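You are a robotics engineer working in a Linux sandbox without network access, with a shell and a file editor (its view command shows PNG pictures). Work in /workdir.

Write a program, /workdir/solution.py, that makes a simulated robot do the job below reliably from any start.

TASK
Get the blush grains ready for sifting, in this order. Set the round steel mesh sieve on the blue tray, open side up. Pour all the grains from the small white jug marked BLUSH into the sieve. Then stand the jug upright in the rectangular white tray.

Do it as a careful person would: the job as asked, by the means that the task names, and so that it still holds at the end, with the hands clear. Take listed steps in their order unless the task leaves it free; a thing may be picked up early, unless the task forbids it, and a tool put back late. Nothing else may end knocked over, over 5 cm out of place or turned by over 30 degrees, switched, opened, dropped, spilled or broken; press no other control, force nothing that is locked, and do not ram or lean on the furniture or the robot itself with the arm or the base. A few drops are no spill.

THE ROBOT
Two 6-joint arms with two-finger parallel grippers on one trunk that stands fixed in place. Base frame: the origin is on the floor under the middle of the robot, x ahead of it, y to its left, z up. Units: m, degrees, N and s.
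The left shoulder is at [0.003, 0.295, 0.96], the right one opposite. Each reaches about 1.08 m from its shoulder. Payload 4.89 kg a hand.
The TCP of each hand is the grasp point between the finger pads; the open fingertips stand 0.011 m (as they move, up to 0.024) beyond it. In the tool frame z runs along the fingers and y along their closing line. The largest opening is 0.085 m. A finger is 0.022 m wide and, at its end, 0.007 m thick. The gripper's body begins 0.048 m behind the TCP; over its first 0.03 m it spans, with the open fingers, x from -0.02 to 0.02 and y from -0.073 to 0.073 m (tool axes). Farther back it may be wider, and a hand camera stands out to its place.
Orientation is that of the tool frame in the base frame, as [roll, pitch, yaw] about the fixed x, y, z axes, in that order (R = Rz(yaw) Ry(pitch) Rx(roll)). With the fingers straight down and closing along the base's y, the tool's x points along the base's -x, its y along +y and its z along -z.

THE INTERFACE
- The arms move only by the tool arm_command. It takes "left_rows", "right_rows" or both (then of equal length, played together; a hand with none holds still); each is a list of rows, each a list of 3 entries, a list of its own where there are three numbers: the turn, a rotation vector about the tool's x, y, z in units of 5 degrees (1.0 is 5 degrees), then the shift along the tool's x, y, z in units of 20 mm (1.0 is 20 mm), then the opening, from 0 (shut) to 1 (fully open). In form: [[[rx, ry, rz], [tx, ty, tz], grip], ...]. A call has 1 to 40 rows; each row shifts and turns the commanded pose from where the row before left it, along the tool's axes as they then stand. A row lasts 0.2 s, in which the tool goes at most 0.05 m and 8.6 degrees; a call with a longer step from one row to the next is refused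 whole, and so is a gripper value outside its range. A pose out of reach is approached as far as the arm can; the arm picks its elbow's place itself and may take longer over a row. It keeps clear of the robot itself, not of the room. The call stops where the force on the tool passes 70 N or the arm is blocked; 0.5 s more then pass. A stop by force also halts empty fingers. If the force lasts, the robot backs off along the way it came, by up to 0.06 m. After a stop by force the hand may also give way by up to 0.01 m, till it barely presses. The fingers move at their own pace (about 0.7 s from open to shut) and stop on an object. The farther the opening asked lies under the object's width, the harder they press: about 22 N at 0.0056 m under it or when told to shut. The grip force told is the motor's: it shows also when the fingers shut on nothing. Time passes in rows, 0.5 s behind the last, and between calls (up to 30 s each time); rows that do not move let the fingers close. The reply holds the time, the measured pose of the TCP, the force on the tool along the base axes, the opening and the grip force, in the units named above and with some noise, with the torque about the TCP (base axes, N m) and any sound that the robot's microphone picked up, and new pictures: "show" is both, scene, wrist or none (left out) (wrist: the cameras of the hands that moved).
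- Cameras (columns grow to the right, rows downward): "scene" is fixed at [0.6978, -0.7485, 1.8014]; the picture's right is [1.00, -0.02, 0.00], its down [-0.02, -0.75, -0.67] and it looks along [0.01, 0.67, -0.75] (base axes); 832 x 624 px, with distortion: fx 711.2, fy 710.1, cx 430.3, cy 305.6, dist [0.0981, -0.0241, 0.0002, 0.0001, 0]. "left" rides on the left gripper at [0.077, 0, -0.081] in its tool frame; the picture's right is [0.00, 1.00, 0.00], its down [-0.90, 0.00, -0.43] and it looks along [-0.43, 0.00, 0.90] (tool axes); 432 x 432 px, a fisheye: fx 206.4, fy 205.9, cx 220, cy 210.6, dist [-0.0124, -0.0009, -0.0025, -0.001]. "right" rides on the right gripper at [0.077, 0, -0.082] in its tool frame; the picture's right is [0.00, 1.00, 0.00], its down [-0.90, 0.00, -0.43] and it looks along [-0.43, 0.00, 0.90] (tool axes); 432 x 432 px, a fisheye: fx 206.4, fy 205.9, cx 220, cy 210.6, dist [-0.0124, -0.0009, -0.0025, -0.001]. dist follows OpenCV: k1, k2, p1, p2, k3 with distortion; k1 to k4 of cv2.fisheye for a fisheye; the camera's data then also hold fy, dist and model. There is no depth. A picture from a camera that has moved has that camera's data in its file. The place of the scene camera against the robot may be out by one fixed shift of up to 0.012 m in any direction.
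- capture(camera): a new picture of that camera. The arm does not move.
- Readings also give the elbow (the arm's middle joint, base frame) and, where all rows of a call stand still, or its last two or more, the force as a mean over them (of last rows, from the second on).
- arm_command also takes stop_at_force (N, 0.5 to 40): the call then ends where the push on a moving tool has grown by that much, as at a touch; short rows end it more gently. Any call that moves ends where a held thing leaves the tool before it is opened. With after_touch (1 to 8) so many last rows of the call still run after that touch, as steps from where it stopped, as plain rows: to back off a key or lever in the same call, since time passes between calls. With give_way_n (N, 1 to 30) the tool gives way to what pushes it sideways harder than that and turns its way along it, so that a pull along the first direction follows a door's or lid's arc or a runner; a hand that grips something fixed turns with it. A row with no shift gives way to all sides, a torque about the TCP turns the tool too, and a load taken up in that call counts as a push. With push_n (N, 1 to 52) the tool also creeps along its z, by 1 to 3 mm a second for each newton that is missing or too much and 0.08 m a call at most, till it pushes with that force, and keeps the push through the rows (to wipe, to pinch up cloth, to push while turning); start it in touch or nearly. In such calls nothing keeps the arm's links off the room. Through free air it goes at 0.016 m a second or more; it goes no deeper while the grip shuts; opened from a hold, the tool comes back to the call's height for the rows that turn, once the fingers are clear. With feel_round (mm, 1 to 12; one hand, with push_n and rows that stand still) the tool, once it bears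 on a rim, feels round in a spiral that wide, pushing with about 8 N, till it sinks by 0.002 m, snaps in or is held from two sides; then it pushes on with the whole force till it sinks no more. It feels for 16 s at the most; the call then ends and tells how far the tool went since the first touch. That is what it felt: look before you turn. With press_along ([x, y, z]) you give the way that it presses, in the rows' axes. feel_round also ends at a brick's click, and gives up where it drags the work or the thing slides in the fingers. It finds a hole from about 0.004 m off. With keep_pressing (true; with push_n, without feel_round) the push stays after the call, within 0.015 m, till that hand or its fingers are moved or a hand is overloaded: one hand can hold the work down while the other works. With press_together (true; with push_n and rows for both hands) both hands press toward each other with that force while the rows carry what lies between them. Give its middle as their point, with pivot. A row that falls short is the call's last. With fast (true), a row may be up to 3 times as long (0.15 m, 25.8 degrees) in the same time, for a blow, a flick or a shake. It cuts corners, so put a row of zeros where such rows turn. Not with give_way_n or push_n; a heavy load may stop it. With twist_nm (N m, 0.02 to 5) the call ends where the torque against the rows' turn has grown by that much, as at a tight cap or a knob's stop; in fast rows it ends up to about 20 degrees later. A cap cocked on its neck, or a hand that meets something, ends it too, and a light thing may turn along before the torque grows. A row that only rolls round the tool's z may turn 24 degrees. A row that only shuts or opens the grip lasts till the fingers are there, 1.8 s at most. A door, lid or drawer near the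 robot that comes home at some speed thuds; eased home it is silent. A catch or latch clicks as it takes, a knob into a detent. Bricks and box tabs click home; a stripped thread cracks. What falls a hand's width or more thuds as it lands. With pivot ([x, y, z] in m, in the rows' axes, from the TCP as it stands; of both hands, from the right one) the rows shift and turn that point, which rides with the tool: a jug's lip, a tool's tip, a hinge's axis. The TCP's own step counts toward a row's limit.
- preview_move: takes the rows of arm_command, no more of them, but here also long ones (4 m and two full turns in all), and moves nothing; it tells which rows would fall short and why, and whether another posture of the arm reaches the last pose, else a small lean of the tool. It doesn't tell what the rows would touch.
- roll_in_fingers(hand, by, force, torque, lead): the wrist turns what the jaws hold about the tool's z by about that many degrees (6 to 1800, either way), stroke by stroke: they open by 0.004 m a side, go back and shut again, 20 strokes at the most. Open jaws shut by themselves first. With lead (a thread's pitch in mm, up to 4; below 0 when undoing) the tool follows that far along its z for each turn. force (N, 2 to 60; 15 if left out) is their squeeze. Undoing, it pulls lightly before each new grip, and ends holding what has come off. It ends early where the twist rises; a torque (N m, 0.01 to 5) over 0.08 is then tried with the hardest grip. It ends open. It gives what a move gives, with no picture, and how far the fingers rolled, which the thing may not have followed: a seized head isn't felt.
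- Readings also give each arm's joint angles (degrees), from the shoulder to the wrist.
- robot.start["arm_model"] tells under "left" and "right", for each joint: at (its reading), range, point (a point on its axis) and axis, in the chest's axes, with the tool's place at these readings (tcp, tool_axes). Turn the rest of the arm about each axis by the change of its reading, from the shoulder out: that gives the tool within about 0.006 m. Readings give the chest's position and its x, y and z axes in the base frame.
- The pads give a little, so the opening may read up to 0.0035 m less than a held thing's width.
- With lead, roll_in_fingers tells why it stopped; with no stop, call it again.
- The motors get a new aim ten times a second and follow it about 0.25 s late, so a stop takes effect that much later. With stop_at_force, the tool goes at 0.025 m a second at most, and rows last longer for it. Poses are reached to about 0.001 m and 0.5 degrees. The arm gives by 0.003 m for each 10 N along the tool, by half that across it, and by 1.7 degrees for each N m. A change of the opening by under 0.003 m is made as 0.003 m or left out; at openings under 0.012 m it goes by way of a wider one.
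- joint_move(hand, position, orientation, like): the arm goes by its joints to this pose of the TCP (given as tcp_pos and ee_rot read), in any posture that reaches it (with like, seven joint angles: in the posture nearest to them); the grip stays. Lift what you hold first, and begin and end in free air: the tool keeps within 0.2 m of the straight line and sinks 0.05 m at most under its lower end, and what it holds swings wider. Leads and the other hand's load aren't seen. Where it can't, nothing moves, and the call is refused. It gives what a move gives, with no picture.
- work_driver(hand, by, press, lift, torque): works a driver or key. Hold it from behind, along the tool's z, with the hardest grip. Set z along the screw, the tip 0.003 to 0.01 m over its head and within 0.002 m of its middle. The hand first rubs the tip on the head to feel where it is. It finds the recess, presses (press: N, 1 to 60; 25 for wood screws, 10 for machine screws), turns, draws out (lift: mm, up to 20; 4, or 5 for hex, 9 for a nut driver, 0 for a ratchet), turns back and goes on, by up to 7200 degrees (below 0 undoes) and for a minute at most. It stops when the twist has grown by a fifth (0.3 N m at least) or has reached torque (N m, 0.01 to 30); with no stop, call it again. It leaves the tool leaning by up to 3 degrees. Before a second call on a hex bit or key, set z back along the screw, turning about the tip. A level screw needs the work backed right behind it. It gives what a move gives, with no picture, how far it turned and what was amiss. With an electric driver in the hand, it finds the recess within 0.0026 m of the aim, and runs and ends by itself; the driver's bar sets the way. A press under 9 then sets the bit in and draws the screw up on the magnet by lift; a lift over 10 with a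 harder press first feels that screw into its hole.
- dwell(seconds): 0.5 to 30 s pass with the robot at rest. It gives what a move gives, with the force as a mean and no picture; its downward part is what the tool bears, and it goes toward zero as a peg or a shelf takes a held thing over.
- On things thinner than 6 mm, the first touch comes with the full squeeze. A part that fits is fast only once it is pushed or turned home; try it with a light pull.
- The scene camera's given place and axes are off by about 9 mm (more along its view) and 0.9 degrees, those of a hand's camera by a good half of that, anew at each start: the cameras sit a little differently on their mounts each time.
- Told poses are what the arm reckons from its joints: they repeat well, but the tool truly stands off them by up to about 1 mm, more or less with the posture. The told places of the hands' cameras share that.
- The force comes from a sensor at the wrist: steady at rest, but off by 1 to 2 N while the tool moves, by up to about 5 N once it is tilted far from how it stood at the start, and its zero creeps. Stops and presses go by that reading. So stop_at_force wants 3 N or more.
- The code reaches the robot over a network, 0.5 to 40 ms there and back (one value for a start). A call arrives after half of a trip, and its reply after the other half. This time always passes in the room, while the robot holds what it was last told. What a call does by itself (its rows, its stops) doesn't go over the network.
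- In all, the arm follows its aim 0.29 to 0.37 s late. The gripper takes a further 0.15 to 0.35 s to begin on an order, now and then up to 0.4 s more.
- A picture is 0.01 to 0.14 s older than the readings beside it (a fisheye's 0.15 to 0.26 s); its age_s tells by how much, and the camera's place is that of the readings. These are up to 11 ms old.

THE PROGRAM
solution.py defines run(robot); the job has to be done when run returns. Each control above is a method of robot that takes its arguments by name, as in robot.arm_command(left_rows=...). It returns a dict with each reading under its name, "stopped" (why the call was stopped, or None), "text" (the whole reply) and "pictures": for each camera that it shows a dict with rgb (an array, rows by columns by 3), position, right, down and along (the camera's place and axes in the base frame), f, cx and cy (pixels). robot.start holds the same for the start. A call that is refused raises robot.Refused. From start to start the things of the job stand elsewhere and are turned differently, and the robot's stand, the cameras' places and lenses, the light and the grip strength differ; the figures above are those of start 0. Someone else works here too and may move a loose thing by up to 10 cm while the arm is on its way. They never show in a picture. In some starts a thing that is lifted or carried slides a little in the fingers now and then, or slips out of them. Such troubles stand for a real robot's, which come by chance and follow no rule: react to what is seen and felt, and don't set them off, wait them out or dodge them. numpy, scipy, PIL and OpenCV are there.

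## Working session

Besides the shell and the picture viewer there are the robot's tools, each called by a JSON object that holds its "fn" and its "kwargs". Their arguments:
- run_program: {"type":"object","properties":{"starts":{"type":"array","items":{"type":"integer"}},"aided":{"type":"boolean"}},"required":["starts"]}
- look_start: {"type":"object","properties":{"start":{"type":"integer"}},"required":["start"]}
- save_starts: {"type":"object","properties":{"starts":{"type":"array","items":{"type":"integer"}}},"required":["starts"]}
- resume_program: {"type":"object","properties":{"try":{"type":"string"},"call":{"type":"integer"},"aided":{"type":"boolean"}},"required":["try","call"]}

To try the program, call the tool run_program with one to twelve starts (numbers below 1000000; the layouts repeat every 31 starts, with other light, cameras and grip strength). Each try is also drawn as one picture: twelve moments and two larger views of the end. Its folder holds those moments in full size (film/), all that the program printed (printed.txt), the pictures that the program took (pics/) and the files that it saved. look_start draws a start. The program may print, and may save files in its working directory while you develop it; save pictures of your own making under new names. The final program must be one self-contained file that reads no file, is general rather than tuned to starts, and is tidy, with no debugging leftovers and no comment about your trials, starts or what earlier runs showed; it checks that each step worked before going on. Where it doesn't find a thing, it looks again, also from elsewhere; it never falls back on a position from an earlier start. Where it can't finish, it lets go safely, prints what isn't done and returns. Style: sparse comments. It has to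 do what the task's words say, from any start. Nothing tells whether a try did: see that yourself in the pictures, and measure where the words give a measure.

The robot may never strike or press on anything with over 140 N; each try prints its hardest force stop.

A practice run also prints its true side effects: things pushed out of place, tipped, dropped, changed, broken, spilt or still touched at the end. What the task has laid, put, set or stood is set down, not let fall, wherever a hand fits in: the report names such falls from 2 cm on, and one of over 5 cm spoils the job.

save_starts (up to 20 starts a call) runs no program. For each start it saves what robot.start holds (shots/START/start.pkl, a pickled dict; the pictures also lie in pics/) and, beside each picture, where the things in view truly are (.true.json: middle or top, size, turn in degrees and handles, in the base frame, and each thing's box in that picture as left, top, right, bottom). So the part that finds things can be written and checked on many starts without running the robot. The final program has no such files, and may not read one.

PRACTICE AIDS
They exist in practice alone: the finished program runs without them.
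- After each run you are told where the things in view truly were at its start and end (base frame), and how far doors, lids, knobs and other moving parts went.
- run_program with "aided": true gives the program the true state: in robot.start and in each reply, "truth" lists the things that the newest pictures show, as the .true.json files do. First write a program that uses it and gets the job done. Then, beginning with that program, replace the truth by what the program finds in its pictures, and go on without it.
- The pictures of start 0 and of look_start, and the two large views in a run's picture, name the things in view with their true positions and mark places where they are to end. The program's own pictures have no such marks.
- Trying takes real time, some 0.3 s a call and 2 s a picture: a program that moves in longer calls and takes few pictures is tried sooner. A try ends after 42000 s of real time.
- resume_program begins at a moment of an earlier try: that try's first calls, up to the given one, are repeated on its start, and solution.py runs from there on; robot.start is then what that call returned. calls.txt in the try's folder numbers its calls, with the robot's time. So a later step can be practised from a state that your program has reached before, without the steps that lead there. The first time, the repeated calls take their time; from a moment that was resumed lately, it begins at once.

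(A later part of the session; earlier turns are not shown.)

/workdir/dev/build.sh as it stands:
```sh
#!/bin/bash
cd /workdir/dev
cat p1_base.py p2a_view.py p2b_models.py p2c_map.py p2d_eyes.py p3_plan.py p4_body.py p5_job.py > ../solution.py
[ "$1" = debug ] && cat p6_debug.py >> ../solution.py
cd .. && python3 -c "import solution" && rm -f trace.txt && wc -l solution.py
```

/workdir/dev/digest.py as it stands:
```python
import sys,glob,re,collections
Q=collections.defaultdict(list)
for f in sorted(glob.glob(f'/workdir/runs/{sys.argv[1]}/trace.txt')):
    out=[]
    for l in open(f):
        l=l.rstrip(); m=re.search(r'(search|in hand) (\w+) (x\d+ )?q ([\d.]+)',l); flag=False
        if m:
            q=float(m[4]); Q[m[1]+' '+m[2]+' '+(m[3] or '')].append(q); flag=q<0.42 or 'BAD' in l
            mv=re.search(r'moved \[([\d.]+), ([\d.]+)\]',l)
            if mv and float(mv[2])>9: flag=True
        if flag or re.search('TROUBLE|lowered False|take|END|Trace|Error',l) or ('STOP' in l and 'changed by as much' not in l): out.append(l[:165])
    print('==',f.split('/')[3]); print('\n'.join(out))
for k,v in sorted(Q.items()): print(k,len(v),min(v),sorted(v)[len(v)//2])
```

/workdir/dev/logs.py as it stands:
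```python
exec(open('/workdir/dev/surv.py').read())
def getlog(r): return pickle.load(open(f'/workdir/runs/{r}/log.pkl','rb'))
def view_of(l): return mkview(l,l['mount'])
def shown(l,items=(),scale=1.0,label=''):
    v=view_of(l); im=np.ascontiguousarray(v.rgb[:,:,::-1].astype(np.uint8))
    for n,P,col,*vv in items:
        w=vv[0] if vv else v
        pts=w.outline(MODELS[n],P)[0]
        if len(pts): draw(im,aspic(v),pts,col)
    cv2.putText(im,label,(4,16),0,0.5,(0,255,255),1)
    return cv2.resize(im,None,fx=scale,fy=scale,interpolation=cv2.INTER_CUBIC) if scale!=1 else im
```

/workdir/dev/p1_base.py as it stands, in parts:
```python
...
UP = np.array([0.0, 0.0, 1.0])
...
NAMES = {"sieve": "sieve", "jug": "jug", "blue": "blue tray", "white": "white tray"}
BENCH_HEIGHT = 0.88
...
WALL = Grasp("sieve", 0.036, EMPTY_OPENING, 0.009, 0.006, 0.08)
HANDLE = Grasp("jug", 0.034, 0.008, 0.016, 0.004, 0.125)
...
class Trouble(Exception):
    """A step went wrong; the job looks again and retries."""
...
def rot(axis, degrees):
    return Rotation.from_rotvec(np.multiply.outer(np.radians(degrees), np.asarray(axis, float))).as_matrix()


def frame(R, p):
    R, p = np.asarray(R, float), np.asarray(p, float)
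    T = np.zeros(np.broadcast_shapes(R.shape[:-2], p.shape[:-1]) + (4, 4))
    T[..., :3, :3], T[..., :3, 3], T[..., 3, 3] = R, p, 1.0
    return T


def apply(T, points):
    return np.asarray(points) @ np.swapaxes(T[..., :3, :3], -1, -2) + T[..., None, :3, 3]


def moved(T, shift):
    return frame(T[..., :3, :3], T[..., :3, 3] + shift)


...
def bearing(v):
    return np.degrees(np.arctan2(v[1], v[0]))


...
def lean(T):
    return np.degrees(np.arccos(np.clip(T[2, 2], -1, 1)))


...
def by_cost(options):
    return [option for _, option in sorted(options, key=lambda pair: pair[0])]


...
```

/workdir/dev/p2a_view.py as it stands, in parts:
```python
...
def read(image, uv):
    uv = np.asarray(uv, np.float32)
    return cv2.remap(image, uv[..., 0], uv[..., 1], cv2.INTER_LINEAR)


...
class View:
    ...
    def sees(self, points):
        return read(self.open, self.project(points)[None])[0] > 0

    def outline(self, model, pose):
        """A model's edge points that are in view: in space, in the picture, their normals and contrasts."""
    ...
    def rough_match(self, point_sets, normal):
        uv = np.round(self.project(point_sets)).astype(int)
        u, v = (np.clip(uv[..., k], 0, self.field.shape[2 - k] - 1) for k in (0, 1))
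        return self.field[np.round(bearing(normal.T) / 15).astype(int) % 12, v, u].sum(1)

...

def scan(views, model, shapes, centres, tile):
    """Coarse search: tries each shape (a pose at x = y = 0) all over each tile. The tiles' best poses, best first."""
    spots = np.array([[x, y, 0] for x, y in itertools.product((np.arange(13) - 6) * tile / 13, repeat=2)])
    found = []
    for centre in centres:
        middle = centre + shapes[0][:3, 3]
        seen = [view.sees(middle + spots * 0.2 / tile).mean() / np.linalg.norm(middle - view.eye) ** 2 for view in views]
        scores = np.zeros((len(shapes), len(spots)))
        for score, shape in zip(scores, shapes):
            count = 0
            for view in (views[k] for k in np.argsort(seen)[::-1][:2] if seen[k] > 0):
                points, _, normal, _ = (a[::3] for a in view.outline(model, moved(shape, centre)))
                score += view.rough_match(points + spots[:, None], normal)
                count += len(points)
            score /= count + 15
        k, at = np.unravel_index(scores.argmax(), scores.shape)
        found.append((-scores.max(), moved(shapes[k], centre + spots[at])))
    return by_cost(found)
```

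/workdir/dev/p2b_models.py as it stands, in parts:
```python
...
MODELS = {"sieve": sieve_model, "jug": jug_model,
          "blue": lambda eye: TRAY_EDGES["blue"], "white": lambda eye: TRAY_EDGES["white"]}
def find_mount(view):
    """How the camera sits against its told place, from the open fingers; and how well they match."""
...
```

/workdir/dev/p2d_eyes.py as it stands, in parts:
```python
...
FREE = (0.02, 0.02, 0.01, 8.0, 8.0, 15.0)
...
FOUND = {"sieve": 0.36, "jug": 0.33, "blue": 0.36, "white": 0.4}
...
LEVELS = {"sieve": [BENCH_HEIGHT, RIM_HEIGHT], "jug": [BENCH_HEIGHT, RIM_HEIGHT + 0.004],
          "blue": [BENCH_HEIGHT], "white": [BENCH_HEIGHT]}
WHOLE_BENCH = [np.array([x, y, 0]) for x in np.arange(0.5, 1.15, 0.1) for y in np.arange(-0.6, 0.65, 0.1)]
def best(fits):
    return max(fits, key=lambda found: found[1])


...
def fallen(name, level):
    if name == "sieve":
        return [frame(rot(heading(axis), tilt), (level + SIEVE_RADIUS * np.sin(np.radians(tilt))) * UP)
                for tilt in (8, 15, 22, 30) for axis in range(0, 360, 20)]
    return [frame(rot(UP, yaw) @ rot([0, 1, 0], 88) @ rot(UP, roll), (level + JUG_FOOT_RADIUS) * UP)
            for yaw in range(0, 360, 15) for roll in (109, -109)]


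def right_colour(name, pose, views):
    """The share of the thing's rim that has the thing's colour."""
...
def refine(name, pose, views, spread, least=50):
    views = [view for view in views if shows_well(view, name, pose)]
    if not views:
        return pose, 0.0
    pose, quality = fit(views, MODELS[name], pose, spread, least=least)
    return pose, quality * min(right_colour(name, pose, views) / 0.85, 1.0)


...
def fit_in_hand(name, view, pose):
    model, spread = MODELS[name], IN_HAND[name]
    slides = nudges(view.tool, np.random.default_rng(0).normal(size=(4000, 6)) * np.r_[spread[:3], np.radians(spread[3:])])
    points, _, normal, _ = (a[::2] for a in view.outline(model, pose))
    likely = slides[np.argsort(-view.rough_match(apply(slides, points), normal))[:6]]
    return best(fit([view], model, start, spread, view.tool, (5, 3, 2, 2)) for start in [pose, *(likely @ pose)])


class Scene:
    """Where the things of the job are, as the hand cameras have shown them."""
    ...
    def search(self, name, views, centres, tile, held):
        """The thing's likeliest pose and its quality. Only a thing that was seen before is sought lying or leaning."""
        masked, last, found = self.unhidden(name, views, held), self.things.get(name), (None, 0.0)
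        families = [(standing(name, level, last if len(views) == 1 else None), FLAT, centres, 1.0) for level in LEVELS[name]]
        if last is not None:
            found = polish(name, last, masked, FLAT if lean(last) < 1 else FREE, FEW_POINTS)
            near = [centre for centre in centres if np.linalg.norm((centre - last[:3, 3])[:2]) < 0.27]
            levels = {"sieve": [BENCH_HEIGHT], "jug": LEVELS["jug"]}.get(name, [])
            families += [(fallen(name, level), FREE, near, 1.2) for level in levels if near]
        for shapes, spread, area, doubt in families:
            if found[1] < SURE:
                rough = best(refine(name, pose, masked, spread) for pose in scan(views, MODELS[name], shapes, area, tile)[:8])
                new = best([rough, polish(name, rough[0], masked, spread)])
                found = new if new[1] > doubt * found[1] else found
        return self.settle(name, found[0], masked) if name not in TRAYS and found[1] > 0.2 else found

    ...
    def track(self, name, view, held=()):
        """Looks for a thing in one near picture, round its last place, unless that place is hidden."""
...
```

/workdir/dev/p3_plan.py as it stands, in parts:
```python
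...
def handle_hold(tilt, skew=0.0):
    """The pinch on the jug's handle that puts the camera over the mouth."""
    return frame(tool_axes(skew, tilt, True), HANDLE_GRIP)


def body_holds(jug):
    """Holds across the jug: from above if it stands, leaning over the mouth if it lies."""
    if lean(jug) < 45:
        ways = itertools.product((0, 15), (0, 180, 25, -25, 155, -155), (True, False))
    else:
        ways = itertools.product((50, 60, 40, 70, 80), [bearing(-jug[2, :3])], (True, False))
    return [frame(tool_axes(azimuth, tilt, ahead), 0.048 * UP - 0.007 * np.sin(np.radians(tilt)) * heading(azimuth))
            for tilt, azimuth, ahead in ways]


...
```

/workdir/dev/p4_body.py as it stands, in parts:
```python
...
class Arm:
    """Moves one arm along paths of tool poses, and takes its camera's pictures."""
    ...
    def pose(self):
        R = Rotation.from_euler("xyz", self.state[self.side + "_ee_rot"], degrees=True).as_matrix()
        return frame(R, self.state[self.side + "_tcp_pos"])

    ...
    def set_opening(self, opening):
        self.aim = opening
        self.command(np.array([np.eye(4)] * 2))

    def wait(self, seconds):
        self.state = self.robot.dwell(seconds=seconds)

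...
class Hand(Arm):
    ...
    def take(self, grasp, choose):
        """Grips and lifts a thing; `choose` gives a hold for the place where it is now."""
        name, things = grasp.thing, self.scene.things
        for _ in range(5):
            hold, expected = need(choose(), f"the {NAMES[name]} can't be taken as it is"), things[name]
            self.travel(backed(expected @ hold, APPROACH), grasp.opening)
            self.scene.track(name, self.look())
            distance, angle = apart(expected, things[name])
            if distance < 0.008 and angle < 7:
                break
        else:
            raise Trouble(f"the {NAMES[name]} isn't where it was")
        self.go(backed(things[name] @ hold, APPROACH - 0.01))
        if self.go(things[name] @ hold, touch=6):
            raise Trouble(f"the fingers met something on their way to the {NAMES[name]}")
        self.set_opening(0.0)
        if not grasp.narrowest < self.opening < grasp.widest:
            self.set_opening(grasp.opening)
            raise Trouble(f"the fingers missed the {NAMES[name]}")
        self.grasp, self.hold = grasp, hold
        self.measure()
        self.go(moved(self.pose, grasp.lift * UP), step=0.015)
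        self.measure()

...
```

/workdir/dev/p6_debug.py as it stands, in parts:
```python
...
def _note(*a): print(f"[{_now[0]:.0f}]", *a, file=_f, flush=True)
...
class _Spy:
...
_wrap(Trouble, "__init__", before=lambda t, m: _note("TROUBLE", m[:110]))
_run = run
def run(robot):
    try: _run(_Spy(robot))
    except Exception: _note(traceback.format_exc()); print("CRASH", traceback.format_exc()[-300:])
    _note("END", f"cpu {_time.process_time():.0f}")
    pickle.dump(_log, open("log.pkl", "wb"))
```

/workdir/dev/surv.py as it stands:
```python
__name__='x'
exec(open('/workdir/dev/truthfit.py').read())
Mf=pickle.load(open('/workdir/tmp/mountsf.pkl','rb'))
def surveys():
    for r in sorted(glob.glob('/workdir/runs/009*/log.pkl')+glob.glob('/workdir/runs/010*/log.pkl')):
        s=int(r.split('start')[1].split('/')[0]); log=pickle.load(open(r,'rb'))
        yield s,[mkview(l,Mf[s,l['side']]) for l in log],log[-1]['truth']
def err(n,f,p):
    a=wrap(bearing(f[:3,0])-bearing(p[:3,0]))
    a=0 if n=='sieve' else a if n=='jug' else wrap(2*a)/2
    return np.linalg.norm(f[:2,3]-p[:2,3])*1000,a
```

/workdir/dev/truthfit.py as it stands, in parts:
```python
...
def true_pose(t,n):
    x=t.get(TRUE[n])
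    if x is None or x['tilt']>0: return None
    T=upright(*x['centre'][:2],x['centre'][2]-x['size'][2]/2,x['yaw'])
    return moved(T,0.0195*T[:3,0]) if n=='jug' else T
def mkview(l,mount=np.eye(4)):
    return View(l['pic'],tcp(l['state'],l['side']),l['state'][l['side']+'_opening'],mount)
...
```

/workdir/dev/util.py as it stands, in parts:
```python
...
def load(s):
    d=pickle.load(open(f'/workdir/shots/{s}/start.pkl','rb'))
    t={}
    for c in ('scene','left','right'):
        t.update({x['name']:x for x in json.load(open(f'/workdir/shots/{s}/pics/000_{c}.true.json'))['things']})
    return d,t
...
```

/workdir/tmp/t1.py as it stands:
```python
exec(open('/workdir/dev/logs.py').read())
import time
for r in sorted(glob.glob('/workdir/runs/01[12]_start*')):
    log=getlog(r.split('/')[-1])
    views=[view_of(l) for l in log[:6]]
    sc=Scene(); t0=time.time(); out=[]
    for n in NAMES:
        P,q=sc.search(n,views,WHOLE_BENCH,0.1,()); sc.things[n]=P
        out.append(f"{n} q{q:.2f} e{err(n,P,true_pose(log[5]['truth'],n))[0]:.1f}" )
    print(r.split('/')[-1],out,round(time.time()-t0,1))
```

```bash
cd /workdir; python3 - <<'E'
p='/workdir/dev/p3_plan.py'; s=open(p).read()
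s=s.replace('''def body_holds(jug):''','''def squared(hold):
    """A hold on the handle once the pads have turned the handle flat between them."""
    return frame(rot(UP, -90 - bearing(hold[:3, 1])) @ hold[:3, :3], hold[:3, 3])


def body_holds(jug):''')
open(p,'w').write(s)
p='/workdir/dev/p4_body.py'; s=open(p).read()
s=s.replace("self.grasp, self.hold = grasp, hold\n","self.grasp, self.hold = grasp, squared(hold) if grasp is HANDLE else hold\n")
open(p,'w').write(s)
E
dev/build.sh debug; cat > tmp/t4.py <<'E'
exec(open('/workdir/dev/logs.py').read())
print(np.abs(squared(handle_hold(40,14))-handle_hold(40)).max())
log=getlog('013_start80'); l=log[20]; v=view_of(l)
print(fit_in_hand('jug',v,v.tool@np.linalg.inv(squared(l['hold'])))[1])
log=getlog('013_start81')
for k in (6,8):
    l=log[k]; sc=Scene(); sc.things=dict(l['things']); 
    sc.things['sieve']=log[6]['things']['sieve']
    sc.track('sieve',view_of(l)); print(sc.things['sieve'][:3,3],lean(sc.things['sieve']))
E
python3 tmp/t4.py; ls runs | head -80 | tr '\n' ' '
```

```text
1403 solution.py
2.220446049250313e-16
0.38118491928515524
[ 0.5913165  -0.12419702  0.88000003] 1.2074182697257333e-06
[ 0.59090878 -0.12430937  0.88000001] 0.0
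003_start0 004_start0 005_start5 006_start0 006_start1 006_start4 007_start0 007_start10 007_start11 007_start13 007_start14 007_start15 007_start16 007_start17 007_start3 007_start7 007_start8 007_start9 008_start2 008_start6 009_start2 009_start6 010_start12 010_start18 010_start19 010_start20 010_start21 010_start22 010_start23 010_start24 010_start28 010_start29 010_start5 010_start7 011_start1 011_start10 011_start2 012_start15 012_start17 012_start29 012_start5 012_start6 012_start7 013_start62 013_start65 013_start66 013_start70 013_start71 013_start73 013_start74 013_start75 013_start76 013_start78 013_start80 013_start81 
```

```bash
cd /workdir; cat > tmp/t5.py <<'E'
exec(open('/workdir/dev/logs.py').read())
for r in ('007_start10','007_start17'):
    log=getlog(r)
    for k,l in enumerate(log):
        t=l['truth'].get('blush jug') if isinstance(l['truth'],dict) else None
        print(r,k,l['side'],l['tag'],t and (t['centre'],t['yaw'],t['tilt']))
E
python3 tmp/t5.py; cat runs/007_start10/printed.txt | head -30;  cat runs/007_start17/printed.txt | head -30
```

```text
007_start10 0 left survey ([0.667, 0.208, 0.92], -94.0, 0)
007_start10 1 right survey ([0.667, 0.208, 0.92], -94.0, 0)
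007_start10 2 scene survey ([0.667, 0.208, 0.92], -94.0, 0)
007_start10 3 right sieve pre ([0.667, 0.208, 0.92], -94.0, 0)
007_start10 4 right sieve at ([0.667, 0.208, 0.92], -94.0, 0)
007_start10 5 right sieve lifted ([0.667, 0.208, 0.92], -94.0, 0)
007_start10 6 right sieve over ([0.667, 0.208, 0.92], -94.0, 0)
007_start10 7 right sieve set ([0.667, 0.208, 0.92], -94.0, 0)
007_start10 8 right sieve after ([0.667, 0.208, 0.92], -94.0, 0)
007_start10 9 left jug pre ([0.667, 0.208, 0.92], -94.0, 0)
007_start10 10 left jug at ([0.667, 0.208, 0.92], -94.0, 0)
007_start10 11 left jug shut ([0.667, 0.208, 0.92], -94.0, 0)
007_start10 12 left lost ([0.719, 0.315, 0.902], -55.0, 88)
007_start10 13 scene lost ([0.719, 0.315, 0.902], -55.0, 88)
007_start10 14 left lost up ([0.719, 0.315, 0.902], -55.0, 88)
007_start17 0 left survey ([0.584, 0.342, 0.92], 45.0, 0)
007_start17 1 right survey ([0.584, 0.342, 0.92], 45.0, 0)
007_start17 2 scene survey ([0.584, 0.342, 0.92], 45.0, 0)
007_start17 3 right sieve pre ([0.584, 0.342, 0.92], 45.0, 0)
007_start17 4 right sieve at ([0.584, 0.342, 0.92], 45.0, 0)
007_start17 5 right sieve lifted ([0.584, 0.342, 0.92], 45.0, 0)
007_start17 6 right sieve over ([0.584, 0.342, 0.92], 45.0, 0)
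007_start17 7 right sieve set ([0.584, 0.342, 0.92], 45.0, 0)
007_start17 8 right sieve after ([0.584, 0.342, 0.92], 45.0, 0)
007_start17 9 left jug pre ([0.584, 0.342, 0.92], 45.0, 0)
007_start17 10 left jug at ([0.584, 0.342, 0.92], 45.0, 0)
007_start17 11 left jug shut ([0.584, 0.342, 0.92], 45.0, 0)
007_start17 12 left jug lifted ([0.585, 0.343, 1.045], 45.0, 0)
007_start17 13 left lost ([0.612, 0.19, 0.902], 133.0, 88)
007_start17 14 scene lost ([0.612, 0.19, 0.902], 133.0, 88)
007_start17 15 left lost up ([0.612, 0.19, 0.902], 133.0, 88)
Trouble('the left arm stopped: stopped in row 10 (left hand): the held thing left the tool; the commanded pose is now the measured one') after jug shut
Trouble('the left arm stopped: stopped in row 7 (left hand): the held thing left the tool; the commanded pose is now the measured one') after jug lifted
```

```bash
cd /workdir; cat > tmp/t6.py <<'E'
exec(open('/workdir/dev/logs.py').read())
ims=[]
for r,ks in (('007_start10',(12,14)),('007_start17',(13,15))):
    log=getlog(r)
    M,q=find_mount(mkview(log[0])); print('mount',q)
    for k in ks:
        l=log[k]; l['mount']=M; v=view_of(l)
        sc=Scene(); sc.things={n:true_pose(log[0]['truth'],n) for n in NAMES}
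        sc.things['sieve']=true_pose(l['truth'],'sieve')
        x,y=sc.things['jug'][:2,3]
        t0=time.time()
        P,q=sc.search('jug',[v],WHOLE_BENCH,0.1,())
        print(r,k,round(q,2),apply(P,[-.0195,0,.04]).round(3),l['truth']['blush jug']['centre'],round(lean(P)),round(time.time()-t0,1))
        ims.append(shown(l,[('jug',P,(0,0,255))],1.6,f'{r} {k}'))
cv2.imwrite('/workdir/tmp/a.png',np.vstack([np.hstack(ims[:2]),np.hstack(ims[2:])]))
E
python3 tmp/t6.py
```

```text
mount 0.8931084973101114
007_start10 12 0.21 [[0.497 0.211 0.974]] [0.719, 0.315, 0.902] 0 3.1
007_start10 14 0.46 [[0.728 0.311 0.903]] [0.719, 0.315, 0.902] 90 3.3
mount 0.9232450136971445
007_start17 13 0.28 [[0.783 0.546 0.956]] [0.612, 0.19, 0.902] 84 2.7
007_start17 15 0.79 [[0.609 0.19  0.907]] [0.612, 0.19, 0.902] 88 2.1
```

View /workdir/tmp/a.png

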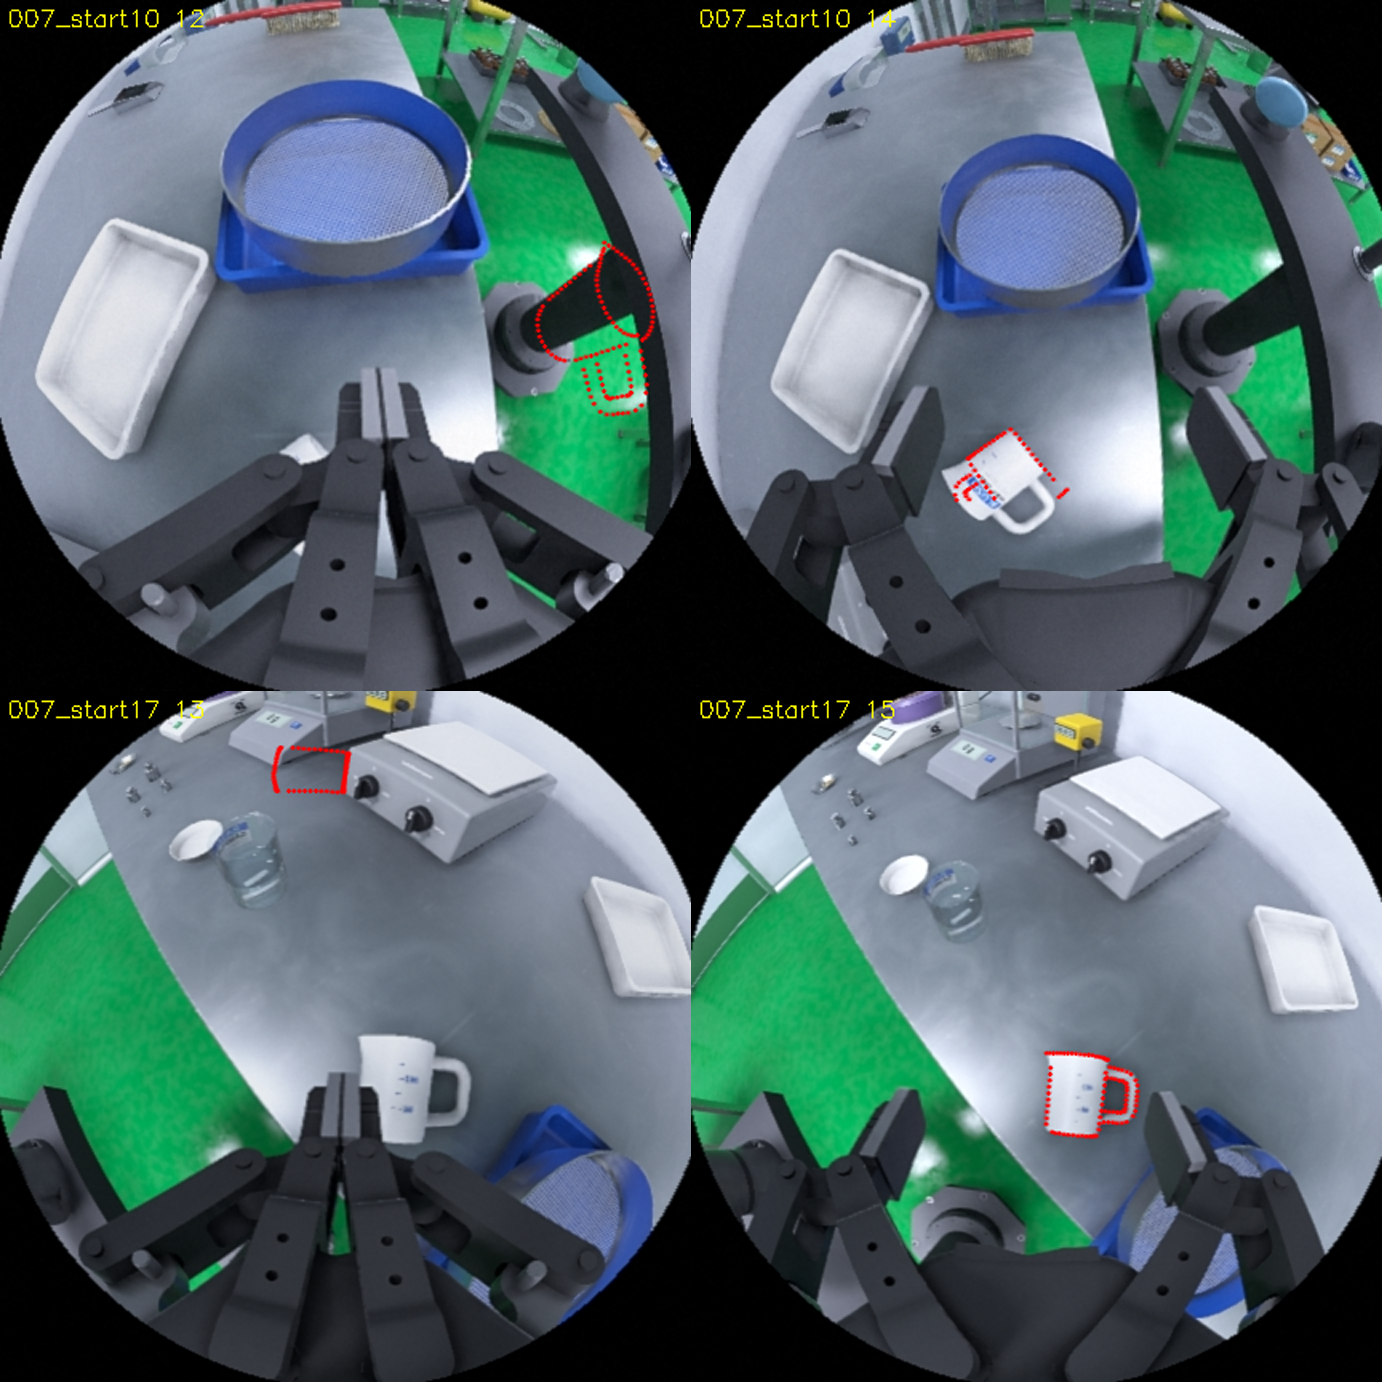

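```bash
cd /workdir; cat > tmp/t7.py <<'E'
exec(open('/workdir/dev/logs.py').read())
log=getlog('007_start10'); M,q=find_mount(mkview(log[0])); l=log[14]; l['mount']=M; v=view_of(l)
print(l['truth']['blush jug'])
c=np.array(l['truth']['blush jug']['centre'])
res=[]
for S in fallen('jug',BENCH_HEIGHT):
    P=moved(S,np.r_[(c-apply(S,[-.0195,0,.04])[0])[:2],0])
    pts,_,n,_=(a[::3] for a in v.outline(jug_model,P))
    F,q=refine('jug',P,[v],FREE)
    res.append((round(q,2),round(float(v.rough_match(pts[None],n)[0]/(len(pts)+15)),2),len(pts),round(bearing(P[:3,2])),apply(F,[-.0195,0,.04])[0].round(3).tolist(),round(lean(F)),F[2,0].round(2)))
for r in sorted(res,reverse=True)[:6]: print(r)
near=[c_ for c_ in WHOLE_BENCH if np.linalg.norm((c_-[0.667,0.19,0])[:2])<0.27]
for lev in LEVELS['jug']:
  for P in scan([v],jug_model,fallen('jug',lev),near,0.1)[:8]:
    pts,_,n,_=(a[::3] for a in v.outline(jug_model,P))
    F,q=refine('jug',P,[v],FREE); print(lev,round(q,2),round(float(v.rough_match(pts[None],n)[0]/(len(pts)+15)),2),len(pts),round(bearing(P[:3,2])),apply(F,[-.0195,0,.04])[0].round(3),round(lean(F)),F[2,0].round(2))
E
python3 tmp/t7.py
```

```text
{'name': 'blush jug', 'centre': [0.719, 0.315, 0.902], 'size': [0.115, 0.06, 0.08], 'yaw': -55.0, 'tilt': 88, 'foot_top_z': [0.854, 0.95], 'handles': [[0.694, 0.356, 0.886]]}
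(np.float64(0.62), 0.48, 23, 30, [0.719, 0.313, 0.904], 88, np.float64(0.34))
(np.float64(0.62), 0.4, 23, 45, [0.719, 0.313, 0.903], 88, np.float64(0.34))
(np.float64(0.62), 0.29, 22, 15, [0.719, 0.313, 0.904], 88, np.float64(0.34))
(np.float64(0.61), 0.22, 23, 60, [0.719, 0.313, 0.902], 88, np.float64(0.33))
(np.float64(0.51), 0.36, 27, -60, [0.728, 0.311, 0.904], 88, np.float64(0.33))
(np.float64(0.51), 0.3, 17, -45, [0.727, 0.31, 0.896], 89, np.float64(0.47))
0.88 0.0 0.48 33 -60 [0.506 0.115 0.905] 87 0.32
0.88 0.03 0.53 41 -15 [0.508 0.032 0.895] 102 0.31
0.88 0.0 0.46 41 180 [0.529 0.045 0.906] 83 0.3
0.88 0.05 0.44 36 165 [0.53  0.066 0.903] 87 0.29
0.88 0.0 0.4 37 -45 [0.487 0.145 0.902] 92 0.27
0.88 0.2 0.38 37 180 [0.523 0.128 0.905] 85 0.33
0.88 0.18 0.31 34 165 [0.623 0.072 0.902] 89 0.32
0.88 0.47 0.33 16 120 [0.728 0.312 0.903] 89 0.32
0.934 0.0 0.52 37 -120 [0.473 0.088 0.957] 90 0.23
0.934 0.0 0.5 41 45 [0.475 0.083 0.959] 82 0.39
0.934 0.3 0.44 36 105 [0.521 0.122 0.962] 85 0.28
0.934 0.0 0.46 41 -165 [0.51  0.027 0.957] 87 0.32
0.934 0.2 0.49 38 -165 [0.416 0.233 0.956] 89 0.31
0.934 0.15 0.44 37 180 [0.523 0.164 0.96 ] 87 0.31
0.934 0.08 0.29 28 150 [0.614 0.059 0.959] 87 0.31
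0.934 0.05 0.35 34 165 [0.617 0.064 0.953] 92 0.32
```

```bash
cd /workdir; python3 - <<'E'
p='/workdir/dev/p2a_view.py'; s=open(p).read()
old=s[s.index("def scan("):]
new='''def scan(views, model, shapes, centres, tile):
    """Coarse search: tries each shape (a pose at x = y = 0) all over each tile. The likeliest poses, best first."""
    spots = np.array([[x, y, 0] for x, y in itertools.product((np.arange(13) - 6) * tile / 13, repeat=2)])
    found = []
    for centre in centres:
        middle = centre + shapes[0][:3, 3]
        seen = [view.sees(middle + spots * 0.2 / tile).mean() / np.linalg.norm(middle - view.eye) ** 2 for view in views]
        scores = np.zeros((len(shapes), len(spots)))
        for score, shape in zip(scores, shapes):
            count = 0
            for view in (views[k] for k in np.argsort(seen)[::-1][:2] if seen[k] > 0):
                points, _, normal, _ = (a[::3] for a in view.outline(model, moved(shape, centre)))
                score += view.rough_match(points + spots[:, None], normal)
                count += len(points)
            score /= count + 15
        for k in np.argsort(-scores.max(1))[:1 + len(shapes) // 12]:
            found.append((-scores[k].max(), moved(shapes[k], centre + spots[scores[k].argmax()])))
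    return by_cost(found)
'''
open(p,'w').write(s.replace(old,new))
p='/workdir/dev/p2d_eyes.py'; s=open(p).read()
s=s.replace("for yaw in range(0, 360, 15) for roll in (109, -109)]","for yaw in range(0, 360, 10) for roll in (109, -109)]")
s=s.replace('''                rough = best(refine(name, pose, masked, spread) for pose in scan(views, MODELS[name], shapes, area, tile)[:8])
''','''                poses = scan(views, MODELS[name], shapes, area, tile)
                poses = [pose for pose in poses if right_colour(name, pose, masked) > 0.5][:8 + len(shapes) // 2] or poses[:1]
                rough = best(refine(name, pose, masked, spread) for pose in poses)
''')
open(p,'w').write(s)
E
python3 tmp/t6.py; timeout 500 python3 tmp/t1.py
```

```text
mount 0.8931084973101114
007_start10 12 0.32 [[0.839 0.147 0.956]] [0.719, 0.315, 0.902] 86 4.1
007_start10 14 0.63 [[0.72  0.312 0.899]] [0.719, 0.315, 0.902] 89 2.9
mount 0.9232450136971445
007_start17 13 0.31 [[0.819 0.384 0.957]] [0.612, 0.19, 0.902] 86 3.6
007_start17 15 0.79 [[0.609 0.19  0.907]] [0.612, 0.19, 0.902] 88 2.7
011_start1 ['sieve q0.53 e0.5', 'jug q0.44 e2.3', 'blue q0.60 e0.3', 'white q0.59 e1.8'] 13.4
011_start10 ['sieve q0.62 e1.8', 'jug q0.56 e2.1', 'blue q0.67 e2.4', 'white q0.64 e0.6'] 10.9
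011_start2 ['sieve q0.57 e1.9', 'jug q0.52 e3.9', 'blue q0.55 e2.2', 'white q0.53 e1.9'] 13.6
012_start15 ['sieve q0.63 e0.4', 'jug q0.57 e1.7', 'blue q0.59 e1.0', 'white q0.68 e1.6'] 11.3
012_start17 ['sieve q0.58 e0.6', 'jug q0.49 e3.5', 'blue q0.68 e1.7', 'white q0.61 e1.2'] 13.0
012_start29 ['sieve q0.61 e0.7', 'jug q0.50 e2.3', 'blue q0.66 e1.2', 'white q0.71 e2.2'] 12.4
012_start5 ['sieve q0.60 e0.5', 'jug q0.61 e3.1', 'blue q0.65 e0.8', 'white q0.59 e2.0'] 10.5
012_start6 ['sieve q0.54 e2.6', 'jug q0.48 e3.4', 'blue q0.70 e1.6', 'white q0.62 e1.6'] 13.8
012_start7 ['sieve q0.58 e0.7', 'jug q0.53 e0.6', 'blue q0.69 e0.2', 'white q0.72 e0.8'] 12.9
```

```bash
cd /workdir; python3 - <<'E'
p='/workdir/dev/p2d_eyes.py'; s=open(p).read()
s=s.replace("found = new if new[1] > doubt * found[1] else found","found = new if new[1] > doubt * max(found[1], FOUND[name]) else found")
open(p,'w').write(s)
p='/workdir/dev/p6_debug.py'; s=open(p).read()
s=s.replace("_run = run\n",'''import os, json
_sab = {"n": 0, "mode": None}
_follow = Arm.follow
def _dropping(a, path, *x, **k):
    m = _sab["mode"]
    if m and getattr(a, "grasp", None) is {"jug": HANDLE, "sieve": WALL}[m[0]]:
        _sab["n"] += 1
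        if _sab["n"] - 1 == m[1]:
            _sab["mode"] = None
            _follow(a, path[:max(int(len(path) * m[2]), 2)], *x, **k)
            _note("DROP", m, a.pose[:3, 3].round(3).tolist())
            a.set_opening(0.03); a.wait(0.5); a.set_opening(0.0)
            raise Trouble("dropped for a test")
    return _follow(a, path, *x, **k)
Arm.follow = _dropping
_run = run
''')
s=s.replace("    try: _run(_Spy(robot))\n",'''    if os.path.exists("/workdir/tmp/drops.json"):
        modes = json.load(open("/workdir/tmp/drops.json")); _note("cwd", os.getcwd())
        _sab["mode"] = modes[int(round(abs(robot.start["left_tcp_pos"][0]) * 1e4)) % len(modes)]
    try: _run(_Spy(robot))
''')
open(p,'w').write(s)
E
echo '[["jug",0,0.8],["jug",1,0.3],["jug",1,0.6],["jug",5,0.5],["jug",5,1.0]]' > tmp/drops.json; sed -i "s/'TROUBLE|lowered False/'DROP|TROUBLE|lowered False/" dev/digest.py; dev/build.sh debug
```

```text
1423 solution.py
```

{"fn": "run_program", "kwargs": {"starts": [82,83,84,85,86,87,88,89], "aided": true}}

```text
start 82: the program ran to its end; ended at 357 s after 128 calls; force stops 0; side effects: none; picture: runs/014_start82/film.png
truly, at the start (base frame, m): test sieve middle [0.801, -0.274, 0.905], turned -75.0 degrees; catch tray middle [0.736, -0.025, 0.905], turned 92.0 degrees; blush jug middle [0.623, 0.241, 0.92], turned 51.0 degrees; tray middle [0.944, 0.219, 0.9], turned 14.0 degrees
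truly, at the end (base frame, m): test sieve middle [0.734, -0.026, 0.955], turned -67.0 degrees; catch tray middle [0.736, -0.025, 0.905], turned 92.0 degrees; blush jug middle [0.943, 0.219, 0.924], turned -18.0 degrees; tray middle [0.944, 0.219, 0.9], turned 14.0 degrees; bench brush middle [0.749, -0.5, 0.919], turned -175.0 degrees
truly, parts that move: stirrer plate stir dial turns from 0 (shut) to 180 (open) degrees: 0 at the start, 0 to 0 on the way, 0 at the end; stirrer plate heat dial turns from 270 (shut) to 0 (open) degrees: 270 at the start, 270 to 270 on the way, 270 at the end; lab balance side door slides from 0 (shut) to 108 (open) mm: 0 at the start, 0 to 0 on the way, 0 at the end
Trouble: the left arm stopped in row 8 (left hand): the held thing left the tool; the commanded pose is now the measured one
Trouble: dropped for a test
Done.

start 83: the program ran to its end; ended at 226 s after 85 calls; force stops 0; side effects: none; picture: runs/014_start83/film.png
truly, at the start (base frame, m): test sieve middle [0.694, -0.274, 0.905], turned 166.0 degrees; catch tray middle [0.816, 0.068, 0.905], turned 86.0 degrees; blush jug middle [0.582, 0.188, 0.92], turned 48.0 degrees; tray middle [1.042, 0.279, 0.9], turned -175.0 degrees; beaker middle [0.64, 0.451, 0.925], turned -171.0 degrees
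truly, at the end (base frame, m): test sieve middle [0.814, 0.07, 0.955], turned 171.0 degrees; catch tray middle [0.816, 0.068, 0.905], turned 86.0 degrees; blush jug middle [1.042, 0.279, 0.924], turned -13.0 degrees; tray middle [1.042, 0.279, 0.9], turned -175.0 degrees; beaker middle [0.64, 0.451, 0.925], turned -171.0 degrees; bench brush middle [0.75, -0.45, 0.919], turned -175.0 degrees; weighing dish middle [0.62, 0.71, 0.89], turned -180.0 degrees
truly, parts that move: stirrer plate stir dial turns from 0 (shut) to 180 (open) degrees: 0 at the start, 0 to 0 on the way, 0 at the end; stirrer plate heat dial turns from 270 (shut) to 0 (open) degrees: 270 at the start, 270 to 270 on the way, 270 at the end
Trouble: dropped for a test
Done.

start 84: the program ran to its end; ended at 302 s after 116 calls; force stops 0; side effects: none; picture: runs/014_start84/film.png
truly, at the start (base frame, m): test sieve middle [0.681, -0.24, 0.905], turned 80.0 degrees; catch tray middle [0.698, 0.034, 0.905], turned 19.0 degrees; blush jug middle [0.625, 0.328, 0.92], turned 169.0 degrees; tray middle [0.995, 0.22, 0.9], turned 15.0 degrees
truly, at the end (base frame, m): test sieve middle [0.699, 0.034, 0.955], turned 86.0 degrees; catch tray middle [0.698, 0.034, 0.905], turned 19.0 degrees; blush jug middle [0.994, 0.22, 0.924], turned -17.0 degrees; tray middle [0.995, 0.22, 0.9], turned 15.0 degrees; beaker middle [0.541, 0.52, 0.925], turned -171.0 degrees; bench brush middle [0.75, -0.45, 0.919], turned -175.0 degrees; weighing dish middle [0.62, 0.71, 0.89], turned -180.0 degrees
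truly, parts that move: stirrer plate stir dial turns from 0 (shut) to 180 (open) degrees: 0 at the start, 0 to 0 on the way, 0 at the end; stirrer plate heat dial turns from 270 (shut) to 0 (open) degrees: 270 at the start, 270 to 270 on the way, 270 at the end
Trouble: the left arm stopped in row 8 (left hand): the held thing left the tool; the commanded pose is now the measured one
Trouble: dropped for a test
Done.

start 85: the program ran to its end; ended at 295 s after 116 calls; force stops 0; side effects: none; picture: runs/014_start85/film.png
truly, at the start (base frame, m): test sieve middle [0.816, -0.363, 0.905], turned 7.0 degrees; catch tray middle [0.637, -0.084, 0.905], turned 83.0 degrees; blush jug middle [0.657, 0.281, 0.92], turned 171.0 degrees; tray middle [0.972, 0.051, 0.9], turned -126.0 degrees; bench brush middle [0.75, -0.55, 0.919], turned -175.0 degrees
truly, at the end (base frame, m): test sieve middle [0.639, -0.086, 0.955], turned 9.0 degrees; catch tray middle [0.637, -0.084, 0.905], turned 83.0 degrees; blush jug middle [0.972, 0.051, 0.924], turned -2.0 degrees; tray middle [0.972, 0.051, 0.9], turned -126.0 degrees; beaker middle [0.578, 0.42, 0.925], turned -171.0 degrees; weighing dish middle [0.62, 0.61, 0.89], turned -180.0 degrees; bench brush middle [0.75, -0.55, 0.919], turned -175.0 degrees
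truly, parts that move: stirrer plate stir dial turns from 0 (shut) to 180 (open) degrees: 0 at the start, 0 to 0 on the way, 0 at the end; stirrer plate heat dial turns from 270 (shut) to 0 (open) degrees: 270 at the start, 270 to 270 on the way, 270 at the end; lab balance side door slides from 0 (shut) to 108 (open) mm: 0 at the start, 0 to 0 on the way, 0 at the end; lab balance tare button slides from 0 (shut) to 2 (open) mm: -0 at the start, -0 to -0 on the way, -0 at the end
Trouble: dropped for a test
Done.

start 86: the program ran to its end; ended at 229 s after 91 calls; force stops 0; side effects: none; picture: runs/014_start86/film.png
truly, at the start (base frame, m): test sieve middle [0.6, -0.308, 0.905], turned -175.0 degrees; catch tray middle [0.619, -0.013, 0.905], turned 31.0 degrees; blush jug middle [0.591, 0.264, 0.92], turned 75.0 degrees; tray middle [0.994, 0.148, 0.9], turned -177.0 degrees; beaker middle [0.64, 0.418, 0.925], turned -172.0 degrees
truly, at the end (base frame, m): test sieve middle [0.621, -0.013, 0.955], turned 180.0 degrees; catch tray middle [0.619, -0.013, 0.905], turned 31.0 degrees; blush jug middle [0.994, 0.147, 0.924], turned -22.0 degrees; tray middle [0.994, 0.148, 0.9], turned -177.0 degrees; beaker middle [0.64, 0.418, 0.925], turned -172.0 degrees; bench brush middle [0.749, -0.5, 0.919], turned -175.0 degrees
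truly, parts that move: stirrer plate stir dial turns from 0 (shut) to 180 (open) degrees: 0 at the start, 0 to 0 on the way, 0 at the end; stirrer plate heat dial turns from 270 (shut) to 0 (open) degrees: 270 at the start, 270 to 270 on the way, 270 at the end; lab balance side door slides from 0 (shut) to 108 (open) mm: 0 at the start, 0 to 0 on the way, 0 at the end
Trouble: dropped for a test
Done.

start 87: the program ran to its end; ended at 829 s after 247 calls; force stops 0; side effects: blush jug tipped; blush jug was dropped, not set down; picture: runs/014_start87/film.png
truly, at the start (base frame, m): test sieve middle [0.71, -0.244, 0.905], turned -74.0 degrees; catch tray middle [0.675, 0.038, 0.905], turned 94.0 degrees; blush jug middle [0.7, 0.36, 0.92], turned 86.0 degrees; tray middle [0.967, 0.038, 0.9], turned 156.0 degrees
truly, at the end (base frame, m): test sieve middle [0.677, 0.041, 0.955], turned -74.0 degrees; catch tray middle [0.675, 0.038, 0.905], turned 94.0 degrees; blush jug middle [0.696, 0.028, 0.956], turned -51.0 degrees; tray middle [0.967, 0.038, 0.9], turned 156.0 degrees; beaker middle [0.595, 0.47, 0.925], turned -171.0 degrees; weighing dish middle [0.67, 0.66, 0.89], turned -180.0 degrees
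truly, parts that move: stirrer plate stir dial turns from 0 (shut) to 180 (open) degrees: 0 at the start, 0 to 0 on the way, 0 at the end; stirrer plate heat dial turns from 270 (shut) to 0 (open) degrees: 270 at the start, 270 to 270 on the way, 270 at the end
Trouble: dropped for a test
Trouble: neither hand can move the jug
Trouble: neither hand can move the jug
Trouble: neither hand can move the jug
Trouble: neither hand can move the jug
Trouble: neither hand can move the jug
Trouble: neither hand can move the jug
Trouble: neither hand can move the jug
Trouble: neither hand can move the jug
Trouble: neither hand can move the jug
Trouble: neither hand can move the jug
Trouble: neither hand can move the jug
Trouble: neither hand can move the jug
Trouble: neither hand can move the jug
Not done: no grains were seen in the sieve; the jug doesn't stand in the white tray

start 88: the program ran to its end; ended at 243 s after 90 calls; force stops 0; side effects: none; picture: runs/014_start88/film.png
truly, at the start (base frame, m): test sieve middle [0.639, -0.265, 0.905], turned 53.0 degrees; catch tray middle [0.745, 0.037, 0.905], turned -85.0 degrees; blush jug middle [0.72, 0.245, 0.92], turned -38.0 degrees; tray middle [1.0, 0.135, 0.9], turned -127.0 degrees; bench brush middle [0.749, -0.45, 0.919], turned -175.0 degrees
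truly, at the end (base frame, m): test sieve middle [0.744, 0.038, 0.955], turned 55.0 degrees; catch tray middle [0.745, 0.037, 0.905], turned -85.0 degrees; blush jug middle [1.0, 0.135, 0.924], turned 2.0 degrees; tray middle [1.0, 0.135, 0.9], turned -127.0 degrees; beaker middle [0.688, 0.52, 0.925], turned -172.0 degrees; bench brush middle [0.749, -0.45, 0.919], turned -175.0 degrees; weighing dish middle [0.62, 0.71, 0.89], turned 180.0 degrees
truly, parts that move: stirrer plate stir dial turns from 0 (shut) to 180 (open) degrees: 0 at the start, 0 to 0 on the way, 0 at the end; stirrer plate heat dial turns from 270 (shut) to 0 (open) degrees: 270 at the start, 270 to 270 on the way, 270 at the end
Trouble: dropped for a test
Done.

start 89: the program ran to its end; ended at 229 s after 86 calls; force stops 0; side effects: none; picture: runs/014_start89/film.png
truly, at the start (base frame, m): test sieve middle [0.728, -0.246, 0.905], turned -175.0 degrees; catch tray middle [0.661, 0.017, 0.905], turned 44.0 degrees; blush jug middle [0.738, 0.307, 0.92], turned 4.0 degrees; tray middle [0.937, 0.224, 0.9], turned 80.0 degrees; bench brush middle [0.749, -0.5, 0.919], turned -175.0 degrees
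truly, at the end (base frame, m): test sieve middle [0.661, 0.017, 0.955], turned 179.0 degrees; catch tray middle [0.661, 0.017, 0.905], turned 44.0 degrees; blush jug middle [0.937, 0.225, 0.924], turned -37.0 degrees; tray middle [0.937, 0.224, 0.9], turned 80.0 degrees; beaker middle [0.592, 0.47, 0.925], turned -172.0 degrees; bench brush middle [0.749, -0.5, 0.919], turned -175.0 degrees
truly, parts that move: stirrer plate stir dial turns from 0 (shut) to 180 (open) degrees: 0 at the start, 0 to 0 on the way, 0 at the end; stirrer plate heat dial turns from 270 (shut) to 0 (open) degrees: 270 at the start, 270 to 270 on the way, 270 at the end; lab balance side door slides from 0 (shut) to 108 (open) mm: 0 at the start, 0 to 0 on the way, 0 at the end
Trouble: dropped for a test
Done.
```

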